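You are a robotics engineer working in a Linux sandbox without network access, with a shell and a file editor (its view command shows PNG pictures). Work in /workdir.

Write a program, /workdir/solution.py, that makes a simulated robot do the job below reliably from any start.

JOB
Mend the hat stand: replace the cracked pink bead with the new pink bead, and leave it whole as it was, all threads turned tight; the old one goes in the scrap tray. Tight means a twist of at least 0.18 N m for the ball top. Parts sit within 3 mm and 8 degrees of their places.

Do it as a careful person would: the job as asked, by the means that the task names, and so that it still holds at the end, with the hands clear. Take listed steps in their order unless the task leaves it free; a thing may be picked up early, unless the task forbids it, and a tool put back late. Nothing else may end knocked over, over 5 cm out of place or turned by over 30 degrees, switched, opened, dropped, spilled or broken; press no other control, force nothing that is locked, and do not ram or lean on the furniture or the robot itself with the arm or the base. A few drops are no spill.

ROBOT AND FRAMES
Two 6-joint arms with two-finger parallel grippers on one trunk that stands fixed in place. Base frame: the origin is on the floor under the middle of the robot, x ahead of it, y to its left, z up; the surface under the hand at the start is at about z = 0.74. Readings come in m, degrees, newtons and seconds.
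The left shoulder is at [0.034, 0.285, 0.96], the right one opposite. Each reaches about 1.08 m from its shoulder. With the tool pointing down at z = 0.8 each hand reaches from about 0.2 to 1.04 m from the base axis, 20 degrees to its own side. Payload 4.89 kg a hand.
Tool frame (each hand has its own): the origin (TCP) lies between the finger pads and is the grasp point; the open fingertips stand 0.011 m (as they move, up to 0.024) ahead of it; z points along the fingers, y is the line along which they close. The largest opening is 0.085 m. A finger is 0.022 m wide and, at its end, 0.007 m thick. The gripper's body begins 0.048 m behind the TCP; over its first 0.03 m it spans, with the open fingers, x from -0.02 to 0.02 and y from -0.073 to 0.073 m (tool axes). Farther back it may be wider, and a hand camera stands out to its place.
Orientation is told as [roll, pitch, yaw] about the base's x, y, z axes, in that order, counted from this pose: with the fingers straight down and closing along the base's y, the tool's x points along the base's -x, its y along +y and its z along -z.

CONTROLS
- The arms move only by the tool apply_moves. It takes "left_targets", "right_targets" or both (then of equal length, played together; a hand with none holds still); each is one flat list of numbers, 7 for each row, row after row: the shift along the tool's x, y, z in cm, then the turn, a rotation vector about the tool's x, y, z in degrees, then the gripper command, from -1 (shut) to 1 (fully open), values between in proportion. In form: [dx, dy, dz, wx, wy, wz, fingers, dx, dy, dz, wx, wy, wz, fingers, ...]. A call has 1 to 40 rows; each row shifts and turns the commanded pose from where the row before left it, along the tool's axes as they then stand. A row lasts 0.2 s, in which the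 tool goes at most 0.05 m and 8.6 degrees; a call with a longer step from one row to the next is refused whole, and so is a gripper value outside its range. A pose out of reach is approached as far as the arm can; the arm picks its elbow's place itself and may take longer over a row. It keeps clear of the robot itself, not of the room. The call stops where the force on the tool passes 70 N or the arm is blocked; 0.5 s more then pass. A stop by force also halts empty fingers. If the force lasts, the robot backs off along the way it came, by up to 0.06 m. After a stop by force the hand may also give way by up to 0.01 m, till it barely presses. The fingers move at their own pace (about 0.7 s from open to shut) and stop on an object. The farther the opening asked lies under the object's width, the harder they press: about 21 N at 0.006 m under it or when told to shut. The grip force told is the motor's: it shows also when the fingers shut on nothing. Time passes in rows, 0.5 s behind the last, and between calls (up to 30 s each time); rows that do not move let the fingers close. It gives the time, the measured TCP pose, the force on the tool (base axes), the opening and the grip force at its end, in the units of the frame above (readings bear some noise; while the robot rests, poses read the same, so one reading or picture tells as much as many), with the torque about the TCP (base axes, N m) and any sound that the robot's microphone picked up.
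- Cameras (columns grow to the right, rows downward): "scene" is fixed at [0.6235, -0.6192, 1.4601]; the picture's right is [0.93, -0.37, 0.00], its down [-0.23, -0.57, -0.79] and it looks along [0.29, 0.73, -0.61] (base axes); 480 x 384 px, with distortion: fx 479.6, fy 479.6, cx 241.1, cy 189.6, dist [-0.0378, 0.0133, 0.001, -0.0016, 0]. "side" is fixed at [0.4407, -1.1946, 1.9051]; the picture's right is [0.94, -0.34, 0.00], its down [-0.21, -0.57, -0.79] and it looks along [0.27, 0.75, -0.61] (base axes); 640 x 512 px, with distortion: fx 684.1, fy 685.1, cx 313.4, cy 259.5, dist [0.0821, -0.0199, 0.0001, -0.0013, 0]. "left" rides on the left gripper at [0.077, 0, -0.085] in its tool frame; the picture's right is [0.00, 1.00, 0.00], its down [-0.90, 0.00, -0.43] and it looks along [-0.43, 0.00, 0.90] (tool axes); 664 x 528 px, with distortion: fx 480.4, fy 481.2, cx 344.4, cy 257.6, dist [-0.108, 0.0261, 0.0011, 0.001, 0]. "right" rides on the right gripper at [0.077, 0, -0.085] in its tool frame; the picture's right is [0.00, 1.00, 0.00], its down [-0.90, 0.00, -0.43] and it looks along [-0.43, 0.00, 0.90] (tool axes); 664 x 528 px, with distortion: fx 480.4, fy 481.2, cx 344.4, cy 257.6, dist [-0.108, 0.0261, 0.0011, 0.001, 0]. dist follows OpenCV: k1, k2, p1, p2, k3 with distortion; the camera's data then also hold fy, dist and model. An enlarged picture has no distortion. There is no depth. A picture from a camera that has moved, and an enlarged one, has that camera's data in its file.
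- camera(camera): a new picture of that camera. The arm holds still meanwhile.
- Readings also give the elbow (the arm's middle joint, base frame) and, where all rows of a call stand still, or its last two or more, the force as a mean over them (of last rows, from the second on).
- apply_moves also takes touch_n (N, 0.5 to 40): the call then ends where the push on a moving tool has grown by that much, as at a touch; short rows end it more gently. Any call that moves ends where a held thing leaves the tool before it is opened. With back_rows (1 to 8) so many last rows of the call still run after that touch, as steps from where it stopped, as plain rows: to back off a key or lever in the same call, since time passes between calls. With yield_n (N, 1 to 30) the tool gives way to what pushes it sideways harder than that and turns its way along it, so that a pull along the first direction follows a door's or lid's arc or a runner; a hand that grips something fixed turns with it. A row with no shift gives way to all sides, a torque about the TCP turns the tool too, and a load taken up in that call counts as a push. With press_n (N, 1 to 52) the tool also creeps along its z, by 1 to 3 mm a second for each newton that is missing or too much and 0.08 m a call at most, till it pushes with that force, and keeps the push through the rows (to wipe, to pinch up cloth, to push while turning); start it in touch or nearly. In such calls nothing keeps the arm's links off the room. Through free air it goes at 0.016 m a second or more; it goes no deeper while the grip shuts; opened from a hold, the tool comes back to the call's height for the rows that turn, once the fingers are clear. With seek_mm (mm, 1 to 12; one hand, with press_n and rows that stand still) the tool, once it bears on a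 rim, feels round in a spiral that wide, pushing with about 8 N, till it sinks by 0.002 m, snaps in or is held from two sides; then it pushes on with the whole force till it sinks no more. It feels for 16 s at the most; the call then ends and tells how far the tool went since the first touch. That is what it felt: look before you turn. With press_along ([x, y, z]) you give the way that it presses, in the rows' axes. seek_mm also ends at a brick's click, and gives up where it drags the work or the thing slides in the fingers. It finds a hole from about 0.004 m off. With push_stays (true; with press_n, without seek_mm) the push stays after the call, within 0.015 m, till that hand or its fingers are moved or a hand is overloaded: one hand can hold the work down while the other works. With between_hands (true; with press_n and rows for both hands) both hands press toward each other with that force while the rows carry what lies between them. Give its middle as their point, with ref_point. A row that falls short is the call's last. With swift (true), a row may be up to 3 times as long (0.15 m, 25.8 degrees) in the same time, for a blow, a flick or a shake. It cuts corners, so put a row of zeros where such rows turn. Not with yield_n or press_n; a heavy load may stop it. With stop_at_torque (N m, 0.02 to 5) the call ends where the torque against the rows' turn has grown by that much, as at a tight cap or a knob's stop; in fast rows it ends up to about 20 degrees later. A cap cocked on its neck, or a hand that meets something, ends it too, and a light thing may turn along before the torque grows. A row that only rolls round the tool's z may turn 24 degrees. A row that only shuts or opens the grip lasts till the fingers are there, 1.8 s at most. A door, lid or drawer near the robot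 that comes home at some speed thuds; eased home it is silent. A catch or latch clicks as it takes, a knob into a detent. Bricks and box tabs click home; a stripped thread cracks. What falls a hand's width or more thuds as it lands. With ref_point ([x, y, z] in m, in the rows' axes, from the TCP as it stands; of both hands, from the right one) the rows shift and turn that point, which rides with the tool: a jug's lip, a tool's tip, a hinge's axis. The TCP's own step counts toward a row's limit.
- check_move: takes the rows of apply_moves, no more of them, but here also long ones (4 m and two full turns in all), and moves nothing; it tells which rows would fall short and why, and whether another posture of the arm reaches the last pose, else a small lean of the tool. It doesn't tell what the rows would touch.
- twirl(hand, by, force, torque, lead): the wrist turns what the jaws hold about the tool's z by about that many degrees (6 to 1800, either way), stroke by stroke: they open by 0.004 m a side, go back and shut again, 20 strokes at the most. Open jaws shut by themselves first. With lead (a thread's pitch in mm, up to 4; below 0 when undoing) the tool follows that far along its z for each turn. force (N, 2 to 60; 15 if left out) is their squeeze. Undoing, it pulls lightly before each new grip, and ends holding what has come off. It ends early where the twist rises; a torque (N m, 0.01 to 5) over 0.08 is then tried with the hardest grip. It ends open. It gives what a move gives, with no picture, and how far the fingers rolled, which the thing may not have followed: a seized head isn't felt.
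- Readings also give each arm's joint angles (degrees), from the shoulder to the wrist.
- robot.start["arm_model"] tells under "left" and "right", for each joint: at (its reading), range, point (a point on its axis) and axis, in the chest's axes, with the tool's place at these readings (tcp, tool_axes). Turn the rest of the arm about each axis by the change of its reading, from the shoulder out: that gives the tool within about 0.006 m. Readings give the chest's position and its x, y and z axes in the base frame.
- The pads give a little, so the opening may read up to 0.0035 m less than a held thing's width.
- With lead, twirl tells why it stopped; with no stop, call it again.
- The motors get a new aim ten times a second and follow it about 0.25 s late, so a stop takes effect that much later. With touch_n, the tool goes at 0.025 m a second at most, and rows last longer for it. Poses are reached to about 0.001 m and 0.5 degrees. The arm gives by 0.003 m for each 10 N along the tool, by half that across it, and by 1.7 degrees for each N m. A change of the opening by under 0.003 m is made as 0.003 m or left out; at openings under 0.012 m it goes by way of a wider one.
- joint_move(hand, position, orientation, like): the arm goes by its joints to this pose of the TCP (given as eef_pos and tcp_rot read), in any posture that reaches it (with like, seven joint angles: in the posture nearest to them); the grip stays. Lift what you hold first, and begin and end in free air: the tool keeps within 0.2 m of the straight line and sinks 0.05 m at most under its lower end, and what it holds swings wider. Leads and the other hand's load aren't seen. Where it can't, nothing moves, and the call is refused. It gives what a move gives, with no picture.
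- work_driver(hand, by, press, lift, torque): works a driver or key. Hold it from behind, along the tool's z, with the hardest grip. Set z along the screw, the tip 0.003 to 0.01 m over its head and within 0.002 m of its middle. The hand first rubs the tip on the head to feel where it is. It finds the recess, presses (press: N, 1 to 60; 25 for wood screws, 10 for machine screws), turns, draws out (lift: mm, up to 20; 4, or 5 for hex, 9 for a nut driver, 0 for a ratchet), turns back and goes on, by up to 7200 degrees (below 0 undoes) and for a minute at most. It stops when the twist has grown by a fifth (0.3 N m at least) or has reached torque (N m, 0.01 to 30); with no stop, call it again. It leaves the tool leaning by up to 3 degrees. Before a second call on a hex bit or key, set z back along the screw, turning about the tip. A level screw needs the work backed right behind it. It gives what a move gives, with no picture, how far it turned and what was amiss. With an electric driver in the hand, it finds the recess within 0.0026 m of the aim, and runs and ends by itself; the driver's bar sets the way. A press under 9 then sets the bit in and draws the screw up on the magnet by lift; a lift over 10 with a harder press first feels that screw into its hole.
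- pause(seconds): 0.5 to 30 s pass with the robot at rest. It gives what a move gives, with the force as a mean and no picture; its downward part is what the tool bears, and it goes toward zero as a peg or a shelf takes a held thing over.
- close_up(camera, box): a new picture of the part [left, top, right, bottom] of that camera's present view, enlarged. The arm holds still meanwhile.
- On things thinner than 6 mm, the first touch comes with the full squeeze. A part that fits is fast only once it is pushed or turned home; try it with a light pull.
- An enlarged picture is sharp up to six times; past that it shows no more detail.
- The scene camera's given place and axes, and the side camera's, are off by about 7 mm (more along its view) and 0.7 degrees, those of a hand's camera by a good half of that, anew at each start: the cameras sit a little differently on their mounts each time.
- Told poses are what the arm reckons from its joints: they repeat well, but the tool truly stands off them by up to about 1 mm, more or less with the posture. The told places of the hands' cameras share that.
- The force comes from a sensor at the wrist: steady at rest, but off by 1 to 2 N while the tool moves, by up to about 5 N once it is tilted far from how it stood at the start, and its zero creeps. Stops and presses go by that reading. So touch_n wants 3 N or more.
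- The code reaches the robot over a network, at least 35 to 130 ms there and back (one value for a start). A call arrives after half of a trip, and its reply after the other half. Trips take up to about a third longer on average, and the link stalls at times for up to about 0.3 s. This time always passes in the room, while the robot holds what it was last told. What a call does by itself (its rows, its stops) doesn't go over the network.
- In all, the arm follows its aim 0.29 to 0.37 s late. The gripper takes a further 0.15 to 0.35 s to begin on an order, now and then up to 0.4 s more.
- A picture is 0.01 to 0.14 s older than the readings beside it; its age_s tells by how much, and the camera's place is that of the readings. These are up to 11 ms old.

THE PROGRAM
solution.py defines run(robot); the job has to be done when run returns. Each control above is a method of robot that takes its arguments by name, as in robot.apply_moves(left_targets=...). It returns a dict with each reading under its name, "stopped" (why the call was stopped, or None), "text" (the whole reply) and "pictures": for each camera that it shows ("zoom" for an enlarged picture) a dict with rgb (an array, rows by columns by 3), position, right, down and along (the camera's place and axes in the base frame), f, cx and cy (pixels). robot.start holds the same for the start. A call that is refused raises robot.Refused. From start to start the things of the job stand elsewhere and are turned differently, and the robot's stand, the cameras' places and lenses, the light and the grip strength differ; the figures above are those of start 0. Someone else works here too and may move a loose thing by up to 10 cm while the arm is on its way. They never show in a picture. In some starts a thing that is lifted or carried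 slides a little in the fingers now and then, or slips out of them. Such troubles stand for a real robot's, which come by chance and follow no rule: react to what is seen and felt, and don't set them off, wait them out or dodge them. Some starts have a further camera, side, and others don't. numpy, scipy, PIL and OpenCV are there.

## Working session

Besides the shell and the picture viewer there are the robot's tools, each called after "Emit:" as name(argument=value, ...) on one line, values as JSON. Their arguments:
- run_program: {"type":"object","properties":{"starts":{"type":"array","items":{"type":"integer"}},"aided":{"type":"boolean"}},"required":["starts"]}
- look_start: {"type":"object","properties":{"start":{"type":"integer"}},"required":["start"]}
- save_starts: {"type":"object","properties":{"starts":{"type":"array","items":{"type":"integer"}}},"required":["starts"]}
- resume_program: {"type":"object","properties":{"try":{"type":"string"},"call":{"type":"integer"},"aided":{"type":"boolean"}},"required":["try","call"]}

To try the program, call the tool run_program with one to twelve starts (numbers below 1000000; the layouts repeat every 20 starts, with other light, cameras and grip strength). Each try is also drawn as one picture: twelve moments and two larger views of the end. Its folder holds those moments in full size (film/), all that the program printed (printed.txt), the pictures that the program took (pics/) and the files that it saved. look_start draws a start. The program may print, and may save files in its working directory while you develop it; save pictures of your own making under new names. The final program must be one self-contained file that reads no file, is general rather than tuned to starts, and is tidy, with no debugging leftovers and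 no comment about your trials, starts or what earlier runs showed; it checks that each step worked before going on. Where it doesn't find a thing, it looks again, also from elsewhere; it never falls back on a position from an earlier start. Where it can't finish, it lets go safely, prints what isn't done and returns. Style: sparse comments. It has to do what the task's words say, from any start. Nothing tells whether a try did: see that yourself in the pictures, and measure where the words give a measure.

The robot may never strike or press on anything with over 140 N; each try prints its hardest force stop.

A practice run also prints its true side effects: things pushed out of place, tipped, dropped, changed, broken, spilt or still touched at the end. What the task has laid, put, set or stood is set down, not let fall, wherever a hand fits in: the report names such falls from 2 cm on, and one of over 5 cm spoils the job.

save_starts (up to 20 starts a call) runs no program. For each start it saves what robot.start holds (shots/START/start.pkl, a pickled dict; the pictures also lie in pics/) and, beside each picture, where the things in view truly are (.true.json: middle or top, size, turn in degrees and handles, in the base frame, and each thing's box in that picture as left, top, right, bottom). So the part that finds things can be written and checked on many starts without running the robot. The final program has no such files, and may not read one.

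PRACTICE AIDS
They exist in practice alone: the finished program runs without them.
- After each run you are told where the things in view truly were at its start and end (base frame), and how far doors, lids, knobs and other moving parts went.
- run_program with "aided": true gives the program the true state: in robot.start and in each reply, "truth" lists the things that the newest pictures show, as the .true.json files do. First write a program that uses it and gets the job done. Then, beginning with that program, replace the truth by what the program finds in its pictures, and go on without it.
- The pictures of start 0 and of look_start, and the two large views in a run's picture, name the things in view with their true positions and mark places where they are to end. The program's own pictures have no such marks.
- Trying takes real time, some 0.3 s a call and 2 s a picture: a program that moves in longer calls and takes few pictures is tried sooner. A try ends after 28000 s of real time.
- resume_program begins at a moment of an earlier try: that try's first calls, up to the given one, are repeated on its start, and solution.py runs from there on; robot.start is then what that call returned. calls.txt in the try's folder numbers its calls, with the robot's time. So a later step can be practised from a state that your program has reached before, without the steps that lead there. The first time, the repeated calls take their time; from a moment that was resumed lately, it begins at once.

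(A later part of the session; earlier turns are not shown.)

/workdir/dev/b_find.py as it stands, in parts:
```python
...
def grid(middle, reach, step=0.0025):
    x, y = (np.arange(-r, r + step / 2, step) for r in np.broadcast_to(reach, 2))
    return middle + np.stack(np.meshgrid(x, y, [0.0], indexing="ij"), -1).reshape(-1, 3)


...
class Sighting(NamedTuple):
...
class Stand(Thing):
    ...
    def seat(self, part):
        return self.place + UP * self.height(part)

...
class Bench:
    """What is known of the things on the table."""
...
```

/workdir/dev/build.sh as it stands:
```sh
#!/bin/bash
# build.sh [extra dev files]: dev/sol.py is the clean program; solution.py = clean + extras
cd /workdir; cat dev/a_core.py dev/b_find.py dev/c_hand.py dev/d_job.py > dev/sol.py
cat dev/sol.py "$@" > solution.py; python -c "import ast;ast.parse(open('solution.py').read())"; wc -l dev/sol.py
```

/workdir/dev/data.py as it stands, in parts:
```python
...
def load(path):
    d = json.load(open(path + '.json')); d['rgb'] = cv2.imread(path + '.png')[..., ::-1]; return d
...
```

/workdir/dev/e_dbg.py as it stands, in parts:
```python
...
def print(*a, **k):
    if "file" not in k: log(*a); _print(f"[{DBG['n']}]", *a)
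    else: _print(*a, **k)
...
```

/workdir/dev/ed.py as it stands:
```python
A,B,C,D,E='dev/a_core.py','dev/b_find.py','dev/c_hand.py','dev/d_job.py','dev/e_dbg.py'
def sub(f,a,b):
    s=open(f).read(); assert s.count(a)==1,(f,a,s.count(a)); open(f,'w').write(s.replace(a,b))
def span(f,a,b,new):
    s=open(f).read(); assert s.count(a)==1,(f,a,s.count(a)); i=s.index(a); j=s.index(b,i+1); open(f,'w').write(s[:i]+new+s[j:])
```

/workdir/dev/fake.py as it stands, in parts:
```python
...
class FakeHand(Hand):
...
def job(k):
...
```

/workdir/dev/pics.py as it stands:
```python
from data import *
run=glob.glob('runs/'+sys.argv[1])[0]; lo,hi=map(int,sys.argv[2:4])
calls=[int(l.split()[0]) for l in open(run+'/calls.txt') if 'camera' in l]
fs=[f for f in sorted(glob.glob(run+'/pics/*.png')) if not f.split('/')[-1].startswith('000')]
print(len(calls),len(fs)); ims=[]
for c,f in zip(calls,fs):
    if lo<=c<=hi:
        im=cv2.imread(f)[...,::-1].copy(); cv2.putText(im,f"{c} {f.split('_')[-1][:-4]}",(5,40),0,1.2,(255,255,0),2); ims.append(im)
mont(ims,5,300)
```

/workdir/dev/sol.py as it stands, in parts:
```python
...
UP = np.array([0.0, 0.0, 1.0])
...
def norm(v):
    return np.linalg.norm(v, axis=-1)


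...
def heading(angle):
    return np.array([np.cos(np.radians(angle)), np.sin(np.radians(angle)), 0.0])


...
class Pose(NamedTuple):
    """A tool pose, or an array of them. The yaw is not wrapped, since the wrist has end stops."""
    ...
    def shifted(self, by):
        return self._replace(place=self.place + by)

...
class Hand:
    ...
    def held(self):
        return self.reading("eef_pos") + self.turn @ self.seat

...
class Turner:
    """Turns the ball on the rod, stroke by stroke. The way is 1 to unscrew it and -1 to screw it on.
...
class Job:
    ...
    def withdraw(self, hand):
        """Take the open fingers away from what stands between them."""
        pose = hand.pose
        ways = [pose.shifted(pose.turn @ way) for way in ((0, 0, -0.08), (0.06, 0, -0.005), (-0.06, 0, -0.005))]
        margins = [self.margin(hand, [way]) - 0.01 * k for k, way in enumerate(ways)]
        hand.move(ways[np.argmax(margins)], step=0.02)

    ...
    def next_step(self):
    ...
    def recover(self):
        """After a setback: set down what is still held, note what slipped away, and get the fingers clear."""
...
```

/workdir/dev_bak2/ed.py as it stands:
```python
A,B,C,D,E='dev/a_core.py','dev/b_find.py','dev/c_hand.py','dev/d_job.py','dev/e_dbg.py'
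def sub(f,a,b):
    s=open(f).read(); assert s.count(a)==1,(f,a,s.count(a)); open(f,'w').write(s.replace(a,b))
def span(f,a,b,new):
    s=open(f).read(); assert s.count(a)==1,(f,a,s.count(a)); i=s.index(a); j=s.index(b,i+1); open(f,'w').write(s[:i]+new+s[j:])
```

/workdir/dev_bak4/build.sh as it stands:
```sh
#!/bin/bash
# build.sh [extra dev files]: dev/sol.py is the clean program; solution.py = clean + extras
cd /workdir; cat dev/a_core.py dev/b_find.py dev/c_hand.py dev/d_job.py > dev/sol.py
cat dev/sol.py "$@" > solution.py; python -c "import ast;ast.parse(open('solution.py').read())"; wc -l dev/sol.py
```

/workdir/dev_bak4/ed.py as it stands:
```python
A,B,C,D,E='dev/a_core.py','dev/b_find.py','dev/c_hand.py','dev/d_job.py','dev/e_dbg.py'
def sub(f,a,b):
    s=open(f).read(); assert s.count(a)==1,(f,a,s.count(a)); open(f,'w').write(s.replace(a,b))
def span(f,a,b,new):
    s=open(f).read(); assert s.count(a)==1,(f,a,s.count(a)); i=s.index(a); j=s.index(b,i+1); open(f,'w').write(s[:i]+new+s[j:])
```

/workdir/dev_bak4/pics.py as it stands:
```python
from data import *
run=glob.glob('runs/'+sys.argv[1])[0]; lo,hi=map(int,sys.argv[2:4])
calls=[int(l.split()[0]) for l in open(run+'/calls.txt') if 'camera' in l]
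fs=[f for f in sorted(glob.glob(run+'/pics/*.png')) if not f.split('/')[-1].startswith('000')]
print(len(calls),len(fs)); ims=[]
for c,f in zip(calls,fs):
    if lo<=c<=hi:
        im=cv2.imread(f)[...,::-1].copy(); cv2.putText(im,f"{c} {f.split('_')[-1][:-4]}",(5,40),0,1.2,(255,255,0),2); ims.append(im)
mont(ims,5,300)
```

```bash
cd /workdir && awk -F'[][ ]' '$2>=249 && $2<=312' runs/036_start220/log.txt | cut -c1-170; for s in 211 213 215; do echo == $s; grep -A6 -B2 "Setback" runs/036_start$s/log.txt | grep -v -E "\^\^\^|== recover|== find_m"| cut -c1-250; done; python dev/pics.py 036_start220 246 290
```

```text
[249 t=395 r=512]   put hat stand [855.9  73.7 748.1] s0.87 ax[0.0, 0.0, 1.0] 
[249 t=395 r=512] == put_ball_on
[249 t=395 r=512]   plan ball top left [828.9 292.2 775.2] y-130 p0
[252 t=400 r=519]   NOT SEEN ball top
[255 t=404 r=523]   put ball top [764.9 284.1 776.2] s0.96 ax[0.0, 0.0, 1.0] 
[255 t=404 r=523]   plan ball top left [764.9 284.1 776.2] y-100 p0
[255 t=404 r=523] Setback: the ball top has rolled
[255 t=404 r=523] ^^^ setback
[255 t=404 r=523] == recover
[257 t=408 r=525] == stand_up ball top
[257 t=408 r=525] == examine ball top
[260 t=417 r=532]   put ball top [764.  284.3 773.3] s0.70 ax[0.0, 0.0, 1.0] 
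[263 t=422 r=537]   put ball top [764.  285.7 776.1] s0.72 ax[0.0, 0.0, 1.0] 
[266 t=428 r=541]   put ball top [764.2 284.8 776.5] s0.95 ax[0.0, 0.0, 1.0] 
[266 t=428 r=541]   HOLE [-0.89, -0.37, -0.26] tilt 75.10581658951597
[266 t=428 r=541]   plan ball top left [764.2 284.8 776.5] y-160 p-20
[269 t=435 r=546]   put ball top [764.9 284.5 777. ] s0.92 ax[0.89, 0.37, 0.26] 
[269 t=435 r=547]   plan ball top left [764.9 284.5 777. ] y-160 p-20
[273 t=442 r=551]     spot ball top tool[ 0.4 -1.2  1.1] at[764.7 285.  776. ] s0.84 tilt75.1 w0.0692 F[-0.7 -0.8  0.3]
[278 t=447 r=558]     spot ball top tool[ 0.3 -0.1  0.5] at[764.4 285.3 792.8] s0.81 tilt75.1 w0.0543 F[-0.7 -0.8 -0.3]
[278 t=447 r=558] == park  
[278 t=447 r=558]   set_down at [823.4 252.5 747.6]
[281 t=452 r=563]     spot ball top tool[ 0.1 -0.1  0.5] at[823.8 252.4 792.5] s0.83 tilt2.6 w0.0543 F[ 0.  -2.3  0. ]
[283 t=455 r=568]   let_go [823.4 252.6 774.5] F [ 0.5 -2.9  1.1]
[288 t=461 r=575]   put ball top [822.7 251.2 774.8] s0.78 ax[-0.0, -0.0, 1.0] 
[288 t=461 r=575] == put_ball_on
[288 t=461 r=575]   plan ball top left [822.7 251.2 774.8] y-163 p0
[291 t=465 r=578]   put ball top [823.6 251.1 774.5] s0.95 ax[-0.0, -0.0, 1.0] 
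[291 t=465 r=578]   plan ball top left [823.6 251.1 774.5] y-163 p0
[295 t=471 r=582]     spot ball top tool[ 0.7 -0.3  0.3] at[823.9 251.2 773.8] s0.86 tilt0.0 w0.0695 F[-0.8 -1.5  0.1]
[303 t=480 r=593]     spot ball top tool[-1.3  0.   0.9] at[823.2 250.7 792.3] s0.72 tilt0.7 w0.0536 F[-0.2 -1.1 -1. ]
[303 t=480 r=593]   route [824.4 251.1 793.2] y-162 p-0 [824.4 251.1 794.2] y-162 p-0 [725.9  73.7 821.7] y-14 p-0 [746.8  72.8 849.2] y135 p0 [788.4  48.1 963. ] y135 p0
[307 t=494 r=608]     spot ball top tool[-0.8 -0.1  0.7] at[808.2  35.3 964. ] s0.70 tilt0.5 w0.0528 F[-0.4 -0.6 -0.2]
[307 t=494 r=608]   put hat stand [854.8  73.6 748.1] s0.94 ax[0.0, 0.0, 1.0] 
[307 t=494 r=608]   route [808.7  34.7 964.7] y135 p-0 [840.    4.8 962.5] y135 p5 [855.3  73.  962.5] y135 p0
[310 t=498 r=613]     spot ball top tool[-5.   0.1 10. ] at[851.4  76.9 952.7] s0.62 tilt0.1 w0.0528 F[-0.2 -1.4 -0.4]
== 211
[243 t=375 r=489]     spot ball top tool[-0.  -0.   0.3] at[771.3 172.9 793.1] s0.76 tilt0.5 w0.0531 F[ 0.1 -0.3 -1.3]
[243 t=375 r=489]   route [771.3 172.9 793.4] y91 p0 [771.3 172.9 819.1] y91 p0 [804.9 198.3 849.1] y134 p0 [824.  136.  962.8] y134 p0 [831.3 112.1 962.8] y134 p0
[244 t=379 r=493] Setback: the ball top slipped out of the fingers
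[249 t=390 r=502]   put ball top [787.9 137.2 775.5] s0.84 ax[0.0, 0.0, 1.0] 
[249 t=390 r=502] == stand_up ball top
[249 t=390 r=502] == examine ball top
== 213
[140 t=202 r=298]   set_down at [854.  232.3 748.8]
[140 t=202 r=301]   route [847.5  90.8 960.8] y136 p-0 [822.4  25.5 960.8] y136 p-0 [807.7  29.1 960.8] y136 p-0 [747.6  44.3 849.8] y136 p-0 [701.4 213.3 849.8] y136 p-0 [854.4 231.8 849.8] y136 p0 [854.4 231.8 794.8] y136 p0
[141 t=212 r=310] Setback: the ball top slipped out of the fingers
[146 t=225 r=319]   put ball top [835.6 229.8 775.6] s0.78 ax[0.0, 0.0, 1.0] 
[146 t=225 r=319] == take_bead_off
[146 t=225 r=320]   plan teal bead left [843.2  90.8 900. ] y-174 p35
== 215
[222 t=358 r=520]     spot teal bead tool[-0.9  0.   8.2] at[750.3 183.9 786.3] s0.81 tilt0.6 w0.0435 F[-1.1 -0.5 -2.6]
[222 t=358 r=520]   route [746.8 185.9 793.6] y152 p36 [746.8 185.9 793.6] y152 p36 [777.2  99.5 848.6] y109 p35 [780.7  74.3 941.8] y109 p35 [782.7  60.2 941.8] y109 p35
[223 t=360 r=523] Setback: the teal bead slipped out of the fingers
[228 t=372 r=532]   put teal bead [801.5 173.8 771.5] s0.90 ax[-0.33, 0.92, -0.19] 
[228 t=372 r=532] == stand_up teal bead
[228 t=372 r=532] == examine teal bead
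79 79
```

View /workdir/my/a.png

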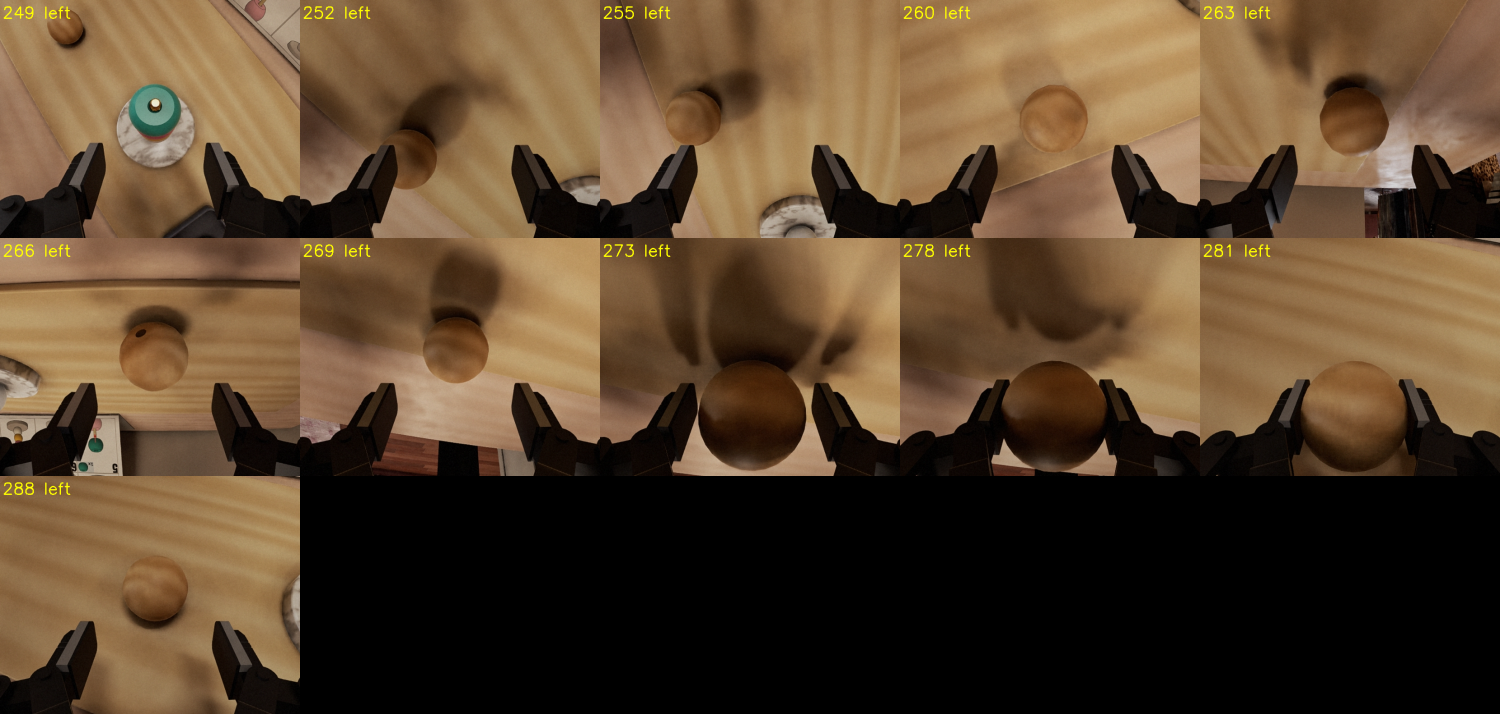

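```bash
cd /workdir && cat dev/t16.py dev/fake.py; python - <<'EOF'
import json,glob,numpy as np
R=[]
for s in range(20):
    T={}
    for f in glob.glob(f'shots/{s}/pics/*.true.json'):
        d=json.load(open(f)); d=d if isinstance(d,list) else d.get('things',d)
        for o in d: T[o['name']]=o
    g=lambda n:T[n]['centre'][:2] if n in T else [np.nan]*2
    st,nb,tr=map(np.array,(g('hat stand foot'),g('pink bead'),g('scrap tray')))
    print(s,st,nb,tr,round(np.linalg.norm(nb-st),3),round(np.linalg.norm(tr-st),3),round(np.linalg.norm(tr-nb),3),g('mending board'))
EOF
```

```text
from fake import *
# offline dry run of the whole job; prints the held part's paths relative to the stand
def dry(k,verbose):
    j=job(k); b=j.bench; P=grid(b.stand.place,(0.2,0.5),0.005)
    T={}
    for f in glob.glob(f'shots/{k}/pics/*.true.json'):
        tr=json.load(open(f)); tr=tr if isinstance(tr,list) else tr.get('things',tr); T.update({o['name']:o for o in tr})
    m=np.minimum(P[:,0]-(b.stand.place[0]-0.145),0.42-np.abs(P[:,1]-b.stand.place[1])); b.spots=np.c_[P[:,:2],np.maximum(m,0)]
    paths=[]
    def move(s,*route,**kw):
        if s.load:
            legs=[between(a,c,0.004) for a,c in zip([s._pose,*route],route)]; p=Pose(*map(np.concatenate,zip(*legs)))
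            paths.append((s.load.name,s.side,p.place+p.turn@s.seat,s.load,[s._pose,*route],s.seat))
        s._pose=route[-1]
        if s.load and 'touch_n' in kw and s.held[2]<b.level+s.load.half-0.004: s._pose=s._pose.shifted(UP*0.016); return True
    FakeHand.move=move; FakeHand.settle=lambda s,g,*a:setattr(s,'_pose',g)
    for n in ('look','picture','send','tare','bear','close_on','view'): setattr(FakeHand,n,lambda *a,**k:None)
    FakeHand.spot=lambda s,v,part,place,axis:Sighting(1,place,axis); Bench.notice=lambda *a:True
    Turner.centre=Turner.screw_home=lambda s:None; Turner.stroke=lambda *a,**k:None; Turner.comes_off=lambda s:False
    Turner.unscrew=lambda s:setattr(s.hand,'_pose',Pose(s.stand.seat(s.ball)+UP*0.011,s.azimuth+s.sweep,s.pitch))
    Job.screw_home=lambda s,t:(s.withdraw(t.hand),setattr(s,'tight',True),setattr(s.stand,'lift',0))
    worst=0; tr=Job.travel
    def travel(s,h,g):
        nonlocal worst; t=time.time(); tr(s,h,g); worst=max(worst,time.time()-t)
    Job.travel=travel
    try:
        for _ in range(12):
            st=j.next_step()
            if st is None: break
            st()
    except Setback as e: print(k,'SETBACK',e)
    Job.travel=tr
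    u=unit(b.tray.place-b.stand.place); tot=np.zeros(4)
    for name,side,H,part,route,seat in paths:
        d=np.r_[0,norm(np.diff(H,axis=0))]; rel=(H-b.stand.place)*[1,1,0]; r=norm(rel); h=H[:,2]-b.level-part.half; prot=unit(rel)@u>np.cos(np.radians(22))
        tot+=[d[(r>0.012)&(r<0.052)&~prot&(h>0.1)].sum(),d[(r>=0.052)&~prot&(h>0.085)].sum(),d[r>0.012].sum(),(d*h)[r>0.012].sum()*10]
        if verbose and d.sum()>0.04 and r.max()>0.02:
            W=[p.place+p.turn@seat-b.stand.place for p in route]
            print('  ',name,side,' | '.join(f'r{norm(w[:2])*1000:.0f} b{bearing(w):.0f} h{(w[2]-part.half)*1000:.0f} y{p.yaw:.0f} p{p.pitch:.0f}' for w,p in zip(W,route)))
    print(k,'open glancing, open high, length, exposure',np.round(tot*1000),'plan s %.1f'%worst); return tot
ks=[int(a) for a in sys.argv[1:]]
print(np.mean([dry(k,bool(ks)) for k in ks or range(20)],0)*1000)
from data import *
import sol
class FakeHand(Hand):
    _pose=None
    @property
    def pose(s): return s._pose
    @property
    def turn(s): return s._pose.turn if s._pose else Hand.turn.fget(s)
    def reading(s,name):
        if name=='eef_pos' and s._pose: return s._pose.place
        if name=='width': return np.array(2*s.load.radius if s.load else s.opening)
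        return Hand.reading(s,name)
    def move(s,*route,**k): s.last=[s._pose,*route]; s._pose=route[-1]
    def settle(s,*a): pass
def job(k):
    st=pickle.load(open(f'shots/{k}/start.pkl','rb')); sol.Hand=FakeHand
    j=Job(type('R',(),dict(start=st,Refused=KeyError))()); T={}
    for f in glob.glob(f'shots/{k}/pics/*.true.json'):
        tr=json.load(open(f)); tr=tr if isinstance(tr,list) else tr.get('things',tr); T.update({o['name']:o for o in tr})
    b=j.bench; b.level=0.7485; b.level_known=True
    b.stand.place=np.r_[T['ball top']['centre'][:2],b.level]; b.tray.place=np.r_[T['scrap']['top'][:2],b.level]; b.tray.axis=heading(T['scrap']['yaw']); b.new.place=np.array(T['pink bead']['centre'])
    for t in b.things: t.lost=False
    for h in j.hands: h._pose=h.rest
    return j
0 [0.856 0.073] [0.863 0.187] [ 0.813 -0.116] 0.114 0.194 0.307 [nan, nan]
1 [0.871 0.159] [0.741 0.054] [nan nan] 0.167 nan nan [nan, nan]
2 [ 0.856 -0.053] [0.872 0.12 ] [ 0.834 -0.21 ] 0.174 0.159 0.332 [nan, nan]
3 [ 0.897 -0.105] [0.781 0.16 ] [nan nan] 0.289 nan nan [nan, nan]
4 [ 0.889 -0.099] [ 0.769 -0.117] [ 0.813 -0.296] 0.121 0.211 0.184 [nan, nan]
5 [0.835 0.108] [0.882 0.236] [nan nan] 0.136 nan nan [nan, nan]
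6 [0.88  0.087] [0.864 0.321] [ 0.825 -0.097] 0.235 0.192 0.42 [nan, nan]
7 [0.798 0.043] [0.759 0.27 ] [ 0.773 -0.182] 0.23 0.226 0.452 [nan, nan]
8 [0.848 0.05 ] [0.939 0.243] [nan nan] 0.213 nan nan [nan, nan]
9 [0.818 0.035] [ 0.689 -0.003] [ 0.777 -0.19 ] 0.134 0.229 0.207 [nan, nan]
10 [ 0.793 -0.07 ] [0.837 0.153] [nan nan] 0.227 nan nan [nan, nan]
11 [0.844 0.053] [0.873 0.216] [nan nan] 0.166 nan nan [nan, nan]
12 [ 0.755 -0.005] [0.759 0.245] [ 0.749 -0.189] 0.25 0.184 0.434 [nan, nan]
13 [0.849 0.093] [0.745 0.225] [nan nan] 0.168 nan nan [nan, nan]
14 [0.876 0.102] [0.787 0.252] [nan nan] 0.174 nan nan [nan, nan]
15 [ 0.807 -0.011] [0.824 0.099] [ 0.794 -0.159] 0.111 0.149 0.26 [nan, nan]
16 [0.908 0.192] [0.989 0.302] [nan nan] 0.137 nan nan [nan, nan]
17 [ 0.861 -0.058] [0.844 0.225] [nan nan] 0.284 nan nan [nan, nan]
18 [0.785 0.175] [0.743 0.304] [ 0.753 -0.089] 0.136 0.266 0.393 [nan, nan]
19 [0.811 0.078] [0.698 0.126] [ 0.756 -0.123] 0.123 0.208 0.256 [nan, nan]
```

```bash
cd /workdir && nproc && cat > dev/t21.py <<'EOF'
from fake import *
import multiprocessing as mp
def dry(seed):
    rng=np.random.default_rng(seed); j=job(0); b=j.bench
    for h in j.hands: h.calibrated=True
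    while True:
        st=np.r_[rng.uniform(0.72,0.96),rng.uniform(-0.2,0.25),b.level]
        tr=st+rng.uniform(0.135,0.28)*heading(rng.choice([-1,-1,1])*rng.uniform(75,150)); nb=st+rng.uniform(0.1,0.3)*heading(rng.uniform(-180,180))
        if norm(tr-nb)>0.11 and -0.15<(nb-st)[0]<0.1 and tr[0]>st[0]-0.16: break
    b.stand.place,b.tray.place,b.new.place=st,tr,nb+UP*0.018; b.tray.axis=heading(rng.uniform(0,180))
    P=grid(b.stand.place,(0.2,0.5),0.005)
    m=np.minimum(P[:,0]-(b.stand.place[0]-0.145),0.42-np.abs(P[:,1]-b.stand.place[1])); b.spots=np.c_[P[:,:2],np.maximum(m,0)]
    def move(s,*route,**kw):
        s._pose=route[-1]
        if s.load and 'touch_n' in kw and s.held[2]<b.level+s.load.half-0.004: s._pose=s._pose.shifted(UP*0.016); return True
    FakeHand.move=move; FakeHand.settle=lambda s,g,*a:setattr(s,'_pose',g)
    for n in ('look','picture','send','tare','bear','close_on','view','pause'): setattr(FakeHand,n,lambda *a,**k:None)
    FakeHand.spot=lambda s,v,part,place,axis:Sighting(1,place,axis); Bench.notice=lambda *a:True
    Turner.centre=Turner.screw_home=lambda s:None; Turner.stroke=lambda *a,**k:None; Turner.comes_off=lambda s:False
    Turner.unscrew=lambda s:setattr(s.hand,'_pose',Pose(s.stand.seat(s.ball)+UP*0.011,s.azimuth+s.sweep,s.pitch))
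    Job.screw_home=lambda s,t:(s.withdraw(t.hand),setattr(s,'tight',True),setattr(s.stand,'lift',0))
    errs=[]; done=False
    for k in range(16):
        step=j.next_step()
        if step is None: done=True; break
        try: step()
        except Setback as e:
            errs.append(str(e))
            try: j.recover()
            except Setback as e: errs.append('R:'+str(e))
            if len(errs)>4: break
    return seed,done,k,errs,st[:2],tr[:2],nb[:2]
if __name__=='__main__':
    with mp.Pool(4,maxtasksperchild=1) as p:
        n=0
        for r in p.imap_unordered(dry,range(int(sys.argv[1]),int(sys.argv[2]))):
            n+=1
            if r[3] or not r[1] or r[2]!=7: print(r[0],r[1],r[2],sorted(set(r[3])),len(r[3]),*[np.round(x*1000) for x in r[4:]],flush=True)
        print('total',n)
EOF
OMP_NUM_THREADS=1 OPENBLAS_NUM_THREADS=1 timeout 560 python dev/t21.py 0 120
```

```text
2multiprocessing.pool.RemoteTraceback: 
"""
Traceback (most recent call last):
  File "/workdir/dev/t21.py", line 26, in dry
    try: step()
         ~~~~^^
  File "/workdir/dev/sol.py", line 1202, in find_missing
    self.bench.seek(seen)
    ~~~~~~~~~~~~~~~^^^^^^
  File "/workdir/dev/sol.py", line 644, in seek
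    if thing in self.loose and not self.stand.lost and self.on_rod(view, thing):
                                                       ~~~~~~~~~~~^^^^^^^^^^^^^
  File "/workdir/dev/sol.py", line 657, in on_rod
    found = part.find(view, [grid(seat, 0.01)])
  File "/workdir/dev/sol.py", line 386, in find
    for guess in peaks(places, self.likeness(view, places), 0.35 if self.shape is BEAD else 0.55):
                               ~~~~~~~~~~~~~^^^^^^^^^^^^^^
  File "/workdir/dev/sol.py", line 330, in likeness
    scores, some = np.zeros(len(places)), np.flatnonzero(view.shows(places))
                                                         ^^^^^^^^^^
AttributeError: 'NoneType' object has no attribute 'shows'
"""

The above exception was the direct cause of the following exception:

Traceback (most recent call last):
  File "/workdir/dev/t21.py", line 36, in <module>
    for r in p.imap_unordered(dry,range(int(sys.argv[1]),int(sys.argv[2]))):
             ~~~~~~~~~~~~~~~~^^^^^^^^^^^^^^^^^^^^^^^^^^^^^^^^^^^^^^^^^^^^^^
AttributeError: 'NoneType' object has no attribute 'shows'
```

```bash
cd /workdir && python - <<'EOF'
import sys; sys.path.insert(0,'dev')
from ed import *
sub('dev/t21.py',"    errs=[]; done=False\n","    errs=[]; done=False; FakeHand.gripping=lambda s:True; Job.find_missing=lambda s:[setattr(t,'lost',False) for t in b.things]\n")
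sub('dev/t21.py',"mp.Pool(4","mp.Pool(2")
EOF
OMP_NUM_THREADS=1 OPENBLAS_NUM_THREADS=1 timeout 570 python dev/t21.py 0 70
```

```text
46 True 8 ['the right hand finds no clear way'] 1 [ 937. -165.] [ 794. -265.] [1018.  -80.]
60 False 7 ['no hand can get at the new pink bead'] 5 [958. -23.] [852. 124.] [1053.   20.]
total 70
```

```bash
cd /workdir && dev/build.sh && cmp solution.py dev/sol.py && awk 'length>120{print FILENAME": "FNR}' solution.py; python - <<'EOF'
import ast,re,collections
src=open('/workdir/solution.py').read(); t=ast.parse(src)
words=collections.Counter(re.findall(r'[A-Za-z_]\w*',src))
defs=[n.name for n in ast.walk(t) if isinstance(n,(ast.FunctionDef,ast.ClassDef))]
names=[x.id for n in ast.walk(t) if isinstance(n,ast.Assign) for tt in n.targets for x in ast.walk(tt) if isinstance(x,ast.Name)]
attrs=[x.attr for n in ast.walk(t) if isinstance(n,ast.Assign) for tt in n.targets for x in ast.walk(tt) if isinstance(x,ast.Attribute)]
print('used once:',sorted({d for d in defs+names+attrs if words[d]<2}))
for f in ast.walk(t):
    if isinstance(f,ast.FunctionDef):
        loads={x.id for x in ast.walk(f) if isinstance(x,ast.Name) and isinstance(x.ctx,ast.Load)}
        st={x.id for x in ast.walk(f) if isinstance(x,ast.Name) and isinstance(x.ctx,ast.Store)}|{a.arg for a in f.args.args}
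        u=st-loads-{'_','self'}
        if u: print(f.name,u)
print([l.strip() for l in src.split('\n') if '#' in l]); print(re.findall(r'open\(|truth|pickle|print\(.*',src))
EOF
```

```text
1615 dev/sol.py
used once: []
['# Turned shapes as rings of (height, radius) about their middle, in metres.', '# The stretch of table that is searched, at about the height of the work board.', '# Near the end of its reach the hand has to lean, which leaves room for short strokes only.', '# Getting about', '# Looking', '# Planning grips', '# Taking and leaving parts', "# A part on the bare table is taken higher up, as the board's edge may lie under a fingertip.", '# The steps']
['print(f"Setback: {setback}")', 'print("Not done: " + "; ".join(undone) if undone else "The hat stand is mended.")']
```

Emit:
run_program(starts=[222,223,224,225,226,227,228,229,230,231,232,233])

```text
start 222: the program ran to its end; ended at 669 s after 433 calls; force stops 0; side effects: none; picture: runs/037_start222/film.png
truly, at the start (base frame, m): hat stand foot middle [0.856, -0.053, 0.835], turned -74.0 degrees; white bead middle [0.856, -0.053, 0.785], turned -74.0 degrees; yellow bead middle [0.856, -0.053, 0.821], turned -74.0 degrees; pink bead middle [0.872, 0.12, 0.767], turned -156.0 degrees; teal bead middle [0.856, -0.053, 0.893], turned -74.0 degrees; ball top middle [0.856, -0.053, 0.937], turned -74.0 degrees; cracked pink bead middle [0.856, -0.053, 0.857], turned -74.0 degrees; scrap top [0.834, -0.21, 0.753], turned -84.0 degrees
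truly, at the end (base frame, m): hat stand foot middle [0.857, -0.051, 0.835], turned -74.0 degrees; white bead middle [0.857, -0.052, 0.785], turned -74.0 degrees; yellow bead middle [0.857, -0.052, 0.821], turned -74.0 degrees; pink bead middle [0.857, -0.051, 0.857], turned 148.0 degrees; teal bead middle [0.857, -0.051, 0.893], turned 170.0 degrees; ball top middle [0.857, -0.051, 0.937], turned -60.0 degrees; cracked pink bead middle [0.832, -0.21, 0.771], turned -72.0 degrees; scrap top [0.833, -0.21, 0.753], turned -84.0 degrees
Setback: the teal bead slipped out of the fingers
The hat stand is mended.

start 223: the program ran to its end; ended at 1489 s after 969 calls; force stops 0; side effects: none; picture: runs/037_start223/film.png
truly, at the start (base frame, m): hat stand foot middle [0.897, -0.105, 0.835], turned -82.0 degrees; white bead middle [0.897, -0.105, 0.785], turned -82.0 degrees; yellow bead middle [0.897, -0.105, 0.821], turned -82.0 degrees; pink bead middle [0.781, 0.16, 0.767], turned 150.0 degrees; teal bead middle [0.897, -0.105, 0.893], turned -82.0 degrees; ball top middle [0.897, -0.105, 0.937], turned -82.0 degrees; cracked pink bead middle [0.897, -0.105, 0.857], turned -82.0 degrees; scrap top [0.754, -0.002, 0.753], turned -178.0 degrees; scrap tray middle [0.754, -0.002, 0.761], turned -178.0 degrees
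truly, at the end (base frame, m): hat stand foot middle [0.905, -0.108, 0.835], turned -79.0 degrees; white bead middle [0.905, -0.108, 0.785], turned -78.0 degrees; yellow bead middle [0.905, -0.108, 0.821], turned -79.0 degrees; pink bead middle [0.905, -0.108, 0.857], turned 112.0 degrees; teal bead middle [0.905, -0.108, 0.893], turned -95.0 degrees; ball top middle [0.905, -0.108, 0.937], turned 30.0 degrees; cracked pink bead middle [0.75, -0.004, 0.771], turned -46.0 degrees; scrap top [0.754, -0.002, 0.753], turned -178.0 degrees
Setback: the ball top has rolled
The hat stand is mended.

start 224: the program ran to its end; ended at 1110 s after 675 calls; force stops 0; side effects: none; picture: runs/037_start224/film.png
truly, at the start (base frame, m): hat stand foot middle [0.889, -0.099, 0.835], turned -100.0 degrees; white bead middle [0.889, -0.099, 0.785], turned -100.0 degrees; yellow bead middle [0.889, -0.099, 0.821], turned -100.0 degrees; pink bead middle [0.769, -0.117, 0.767], turned 58.0 degrees; teal bead middle [0.889, -0.099, 0.893], turned -100.0 degrees; ball top middle [0.889, -0.099, 0.937], turned -100.0 degrees; cracked pink bead middle [0.889, -0.099, 0.857], turned -100.0 degrees; scrap top [0.813, -0.296, 0.753], turned -92.0 degrees
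truly, at the end (base frame, m): hat stand foot middle [0.889, -0.099, 0.835], turned -101.0 degrees; white bead middle [0.889, -0.099, 0.785], turned -101.0 degrees; yellow bead middle [0.889, -0.099, 0.821], turned -101.0 degrees; pink bead middle [0.888, -0.098, 0.857], turned 96.0 degrees; teal bead middle [0.889, -0.098, 0.893], turned -101.0 degrees; ball top middle [0.889, -0.099, 0.937], turned 135.0 degrees; cracked pink bead middle [0.813, -0.299, 0.771], turned -92.0 degrees; scrap top [0.813, -0.296, 0.753], turned -92.0 degrees
Setback: the ball top is not between the fingers
Setback: the ball top has rolled
The hat stand is mended.

start 225: the program ran to its end; ended at 721 s after 474 calls; force stops 0; side effects: none; picture: runs/037_start225/film.png
truly, at the start (base frame, m): hat stand foot middle [0.835, 0.108, 0.835], turned -33.0 degrees; white bead middle [0.835, 0.108, 0.785], turned -33.0 degrees; yellow bead middle [0.835, 0.108, 0.821], turned -33.0 degrees; pink bead middle [0.883, 0.236, 0.767], turned -150.0 degrees; teal bead middle [0.835, 0.108, 0.893], turned -33.0 degrees; ball top middle [0.835, 0.108, 0.937], turned -33.0 degrees; cracked pink bead middle [0.835, 0.108, 0.857], turned -33.0 degrees; scrap top [0.803, -0.066, 0.753], turned -91.0 degrees
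truly, at the end (base frame, m): hat stand foot middle [0.836, 0.108, 0.835], turned -26.0 degrees; white bead middle [0.836, 0.108, 0.785], turned -26.0 degrees; yellow bead middle [0.836, 0.108, 0.821], turned -26.0 degrees; pink bead middle [0.836, 0.108, 0.857], turned -106.0 degrees; teal bead middle [0.836, 0.108, 0.893], turned 33.0 degrees; ball top middle [0.836, 0.108, 0.937], turned 86.0 degrees; cracked pink bead middle [0.803, -0.065, 0.771], turned -36.0 degrees; scrap top [0.803, -0.066, 0.753], turned -91.0 degrees
Setback: something is in the way of the ball top
The hat stand is mended.

start 226: the program ran to its end; ended at 1108 s after 649 calls; force stops 0; side effects: none; picture: runs/037_start226/film.png
truly, at the start (base frame, m): hat stand foot middle [0.88, 0.088, 0.835], turned -102.0 degrees; white bead middle [0.88, 0.088, 0.785], turned -102.0 degrees; yellow bead middle [0.88, 0.088, 0.821], turned -102.0 degrees; pink bead middle [0.864, 0.321, 0.767], turned -89.0 degrees; teal bead middle [0.88, 0.088, 0.893], turned -102.0 degrees; ball top middle [0.88, 0.088, 0.937], turned -102.0 degrees; cracked pink bead middle [0.88, 0.088, 0.857], turned -102.0 degrees; scrap top [0.825, -0.097, 0.753], turned -83.0 degrees
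truly, at the end (base frame, m): hat stand foot middle [0.879, 0.087, 0.835], turned -103.0 degrees; white bead middle [0.879, 0.086, 0.785], turned -103.0 degrees; yellow bead middle [0.879, 0.086, 0.821], turned -103.0 degrees; pink bead middle [0.879, 0.087, 0.857], turned -67.0 degrees; teal bead middle [0.879, 0.087, 0.893], turned -79.0 degrees; ball top middle [0.879, 0.087, 0.937], turned 64.0 degrees; cracked pink bead middle [0.824, -0.098, 0.771], turned -114.0 degrees; scrap top [0.825, -0.097, 0.753], turned -83.0 degrees
The hat stand is mended.

start 227: the program ran to its end; ended at 724 s after 437 calls; force stops 0; side effects: none; picture: runs/037_start227/film.png
truly, at the start (base frame, m): hat stand foot middle [0.798, 0.043, 0.835], turned -79.0 degrees; white bead middle [0.798, 0.043, 0.785], turned -79.0 degrees; yellow bead middle [0.798, 0.043, 0.821], turned -79.0 degrees; pink bead middle [0.759, 0.27, 0.767], turned -61.0 degrees; teal bead middle [0.798, 0.043, 0.893], turned -79.0 degrees; ball top middle [0.798, 0.043, 0.937], turned -79.0 degrees; cracked pink bead middle [0.798, 0.043, 0.857], turned -79.0 degrees; scrap top [0.773, -0.182, 0.753], turned -91.0 degrees; scrap tray middle [0.773, -0.182, 0.761], turned -91.0 degrees
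truly, at the end (base frame, m): hat stand foot middle [0.8, 0.043, 0.835], turned -69.0 degrees; white bead middle [0.8, 0.042, 0.785], turned -71.0 degrees; yellow bead middle [0.8, 0.042, 0.821], turned -71.0 degrees; pink bead middle [0.8, 0.042, 0.857], turned -37.0 degrees; teal bead middle [0.8, 0.043, 0.893], turned -29.0 degrees; ball top middle [0.8, 0.043, 0.937], turned -55.0 degrees; cracked pink bead middle [0.773, -0.182, 0.771], turned -72.0 degrees; scrap top [0.773, -0.182, 0.753], turned -91.0 degrees
Setback: the teal bead slipped out of the fingers
Setback: the new pink bead sits askew in the fingers
The hat stand is mended.

start 228: the program ran to its end; ended at 647 s after 404 calls; force stops 0; side effects: none; picture: runs/037_start228/film.png
truly, at the start (base frame, m): hat stand foot middle [0.848, 0.05, 0.835], turned -62.0 degrees; white bead middle [0.848, 0.05, 0.785], turned -62.0 degrees; yellow bead middle [0.848, 0.05, 0.821], turned -62.0 degrees; pink bead middle [0.939, 0.243, 0.767], turned 67.0 degrees; teal bead middle [0.848, 0.05, 0.893], turned -62.0 degrees; ball top middle [0.848, 0.05, 0.937], turned -62.0 degrees; cracked pink bead middle [0.848, 0.05, 0.857], turned -62.0 degrees; scrap top [0.879, -0.18, 0.753], turned -89.0 degrees
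truly, at the end (base frame, m): hat stand foot middle [0.849, 0.049, 0.835], turned -63.0 degrees; white bead middle [0.849, 0.049, 0.785], turned -63.0 degrees; yellow bead middle [0.849, 0.049, 0.821], turned -63.0 degrees; pink bead middle [0.848, 0.049, 0.857], turned 71.0 degrees; teal bead middle [0.849, 0.049, 0.893], turned -2.0 degrees; ball top middle [0.849, 0.049, 0.937], turned 60.0 degrees; cracked pink bead middle [0.877, -0.18, 0.771], turned -74.0 degrees; scrap top [0.879, -0.18, 0.753], turned -89.0 degrees
The hat stand is mended.

start 229: the program ran to its end; ended at 656 s after 418 calls; force stops 0; side effects: none; picture: runs/037_start229/film.png
truly, at the start (base frame, m): hat stand foot middle [0.818, 0.035, 0.835], turned -115.0 degrees; white bead middle [0.818, 0.035, 0.785], turned -115.0 degrees; yellow bead middle [0.818, 0.035, 0.821], turned -115.0 degrees; pink bead middle [0.689, -0.003, 0.767], turned -25.0 degrees; teal bead middle [0.818, 0.035, 0.893], turned -115.0 degrees; ball top middle [0.818, 0.035, 0.937], turned -115.0 degrees; cracked pink bead middle [0.818, 0.035, 0.857], turned -115.0 degrees; scrap top [0.777, -0.19, 0.753], turned -88.0 degrees; scrap tray middle [0.777, -0.19, 0.761], turned -88.0 degrees
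truly, at the end (base frame, m): hat stand foot middle [0.821, 0.034, 0.835], turned -117.0 degrees; white bead middle [0.821, 0.034, 0.785], turned -117.0 degrees; yellow bead middle [0.821, 0.034, 0.821], turned -117.0 degrees; pink bead middle [0.821, 0.034, 0.857], turned 46.0 degrees; teal bead middle [0.822, 0.034, 0.893], turned -59.0 degrees; ball top middle [0.821, 0.034, 0.937], turned -169.0 degrees; cracked pink bead middle [0.776, -0.189, 0.771], turned -126.0 degrees; scrap top [0.777, -0.19, 0.753], turned -88.0 degrees
The hat stand is mended.

start 230: the program ran to its end; ended at 692 s after 427 calls; force stops 0; side effects: none; picture: runs/037_start230/film.png
truly, at the start (base frame, m): hat stand foot middle [0.793, -0.07, 0.835], turned -59.0 degrees; white bead middle [0.793, -0.07, 0.785], turned -59.0 degrees; yellow bead middle [0.793, -0.07, 0.821], turned -59.0 degrees; pink bead middle [0.837, 0.153, 0.767], turned 23.0 degrees; teal bead middle [0.793, -0.07, 0.893], turned -59.0 degrees; ball top middle [0.793, -0.07, 0.937], turned -59.0 degrees; cracked pink bead middle [0.793, -0.07, 0.857], turned -59.0 degrees; scrap top [0.754, -0.217, 0.753], turned -94.0 degrees; mending board middle [0.848, -0.023, 0.744], turned -94.0 degrees
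truly, at the end (base frame, m): hat stand foot middle [0.794, -0.069, 0.835], turned -55.0 degrees; white bead middle [0.794, -0.069, 0.785], turned -55.0 degrees; yellow bead middle [0.794, -0.069, 0.821], turned -55.0 degrees; pink bead middle [0.794, -0.069, 0.857], turned -13.0 degrees; teal bead middle [0.794, -0.069, 0.893], turned -103.0 degrees; ball top middle [0.794, -0.069, 0.937], turned -116.0 degrees; cracked pink bead middle [0.754, -0.217, 0.771], turned -53.0 degrees; scrap top [0.754, -0.217, 0.753], turned -94.0 degrees
The hat stand is mended.

start 231: the program ran to its end; ended at 868 s after 544 calls; force stops 0; side effects: none; picture: runs/037_start231/film.png
truly, at the start (base frame, m): hat stand foot middle [0.844, 0.053, 0.835], turned -75.0 degrees; white bead middle [0.844, 0.053, 0.785], turned -75.0 degrees; yellow bead middle [0.844, 0.053, 0.821], turned -75.0 degrees; pink bead middle [0.873, 0.216, 0.767], turned 104.0 degrees; teal bead middle [0.844, 0.053, 0.893], turned -75.0 degrees; ball top middle [0.844, 0.053, 0.937], turned -75.0 degrees; cracked pink bead middle [0.844, 0.053, 0.857], turned -75.0 degrees; scrap top [0.876, -0.083, 0.753], turned -149.0 degrees
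truly, at the end (base frame, m): hat stand foot middle [0.843, 0.054, 0.835], turned -75.0 degrees; white bead middle [0.844, 0.055, 0.785], turned -75.0 degrees; yellow bead middle [0.844, 0.055, 0.821], turned -75.0 degrees; pink bead middle [0.843, 0.055, 0.857], turned 52.0 degrees; teal bead middle [0.843, 0.055, 0.893], turned -98.0 degrees; ball top middle [0.843, 0.054, 0.937], turned 168.0 degrees; cracked pink bead middle [0.876, -0.082, 0.771], turned -80.0 degrees; scrap top [0.876, -0.083, 0.753], turned -149.0 degrees
Setback: the ball top has rolled
The hat stand is mended.

start 232: the program ran to its end; ended at 677 s after 403 calls; force stops 0; side effects: none; picture: runs/037_start232/film.png
truly, at the start (base frame, m): hat stand foot middle [0.755, -0.005, 0.835], turned -53.0 degrees; white bead middle [0.755, -0.005, 0.785], turned -53.0 degrees; yellow bead middle [0.755, -0.005, 0.821], turned -53.0 degrees; pink bead middle [0.759, 0.245, 0.767], turned 154.0 degrees; teal bead middle [0.755, -0.005, 0.893], turned -53.0 degrees; ball top middle [0.755, -0.005, 0.937], turned -53.0 degrees; cracked pink bead middle [0.755, -0.005, 0.857], turned -53.0 degrees; scrap top [0.749, -0.189, 0.753], turned -86.0 degrees
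truly, at the end (base frame, m): hat stand foot middle [0.755, -0.004, 0.835], turned -53.0 degrees; white bead middle [0.755, -0.004, 0.785], turned -53.0 degrees; yellow bead middle [0.755, -0.004, 0.821], turned -54.0 degrees; pink bead middle [0.755, -0.004, 0.857], turned -173.0 degrees; teal bead middle [0.755, -0.004, 0.893], turned -54.0 degrees; ball top middle [0.755, -0.004, 0.937], turned 78.0 degrees; cracked pink bead middle [0.748, -0.192, 0.771], turned -56.0 degrees; scrap top [0.749, -0.189, 0.753], turned -86.0 degrees
The hat stand is mended.

start 233: the program ran to its end; ended at 823 s after 498 calls; force stops 0; side effects: none; picture: runs/037_start233/film.png
truly, at the start (base frame, m): hat stand foot middle [0.849, 0.093, 0.835], turned -58.0 degrees; white bead middle [0.849, 0.093, 0.785], turned -58.0 degrees; yellow bead middle [0.849, 0.093, 0.821], turned -58.0 degrees; pink bead middle [0.745, 0.225, 0.767], turned 21.0 degrees; teal bead middle [0.849, 0.093, 0.893], turned -58.0 degrees; ball top middle [0.849, 0.093, 0.937], turned -58.0 degrees; cracked pink bead middle [0.849, 0.093, 0.857], turned -58.0 degrees; scrap top [0.782, -0.078, 0.753], turned -94.0 degrees; scrap tray middle [0.782, -0.078, 0.761], turned -94.0 degrees
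truly, at the end (base frame, m): hat stand foot middle [0.847, 0.091, 0.835], turned -53.0 degrees; white bead middle [0.847, 0.091, 0.785], turned -53.0 degrees; yellow bead middle [0.847, 0.091, 0.821], turned -53.0 degrees; pink bead middle [0.847, 0.091, 0.857], turned 74.0 degrees; teal bead middle [0.846, 0.091, 0.893], turned 7.0 degrees; ball top middle [0.847, 0.091, 0.937], turned 125.0 degrees; cracked pink bead middle [0.781, -0.077, 0.771], turned -56.0 degrees; scrap top [0.782, -0.078, 0.753], turned -94.0 degrees
Setback: the ball top has rolled
The hat stand is mended.
```

```bash
cd /workdir && head -5 runs/037_start223/calls.txt | cut -c1-200; python - <<'EOF'
import re
for s in (223,225,231):
    L=open(f'runs/037_start{s}/calls.txt').read().split('\n')
    print(s,len(L),'touch',[l.split()[0] for l in L if 'touch_n' in l], 'torque',len([l for l in L if 'stop_at_torque' in l]))
EOF
python dev/pics.py 037_start225 125 200
```

```text
1 2.0 s apply_moves
2 3.1 s pause
3 3.1 s camera
4 5.3 s apply_moves
5 6.3 s pause
223 970 touch [] torque 0
225 475 touch [] torque 0
231 545 touch [] torque 0
70 70
```

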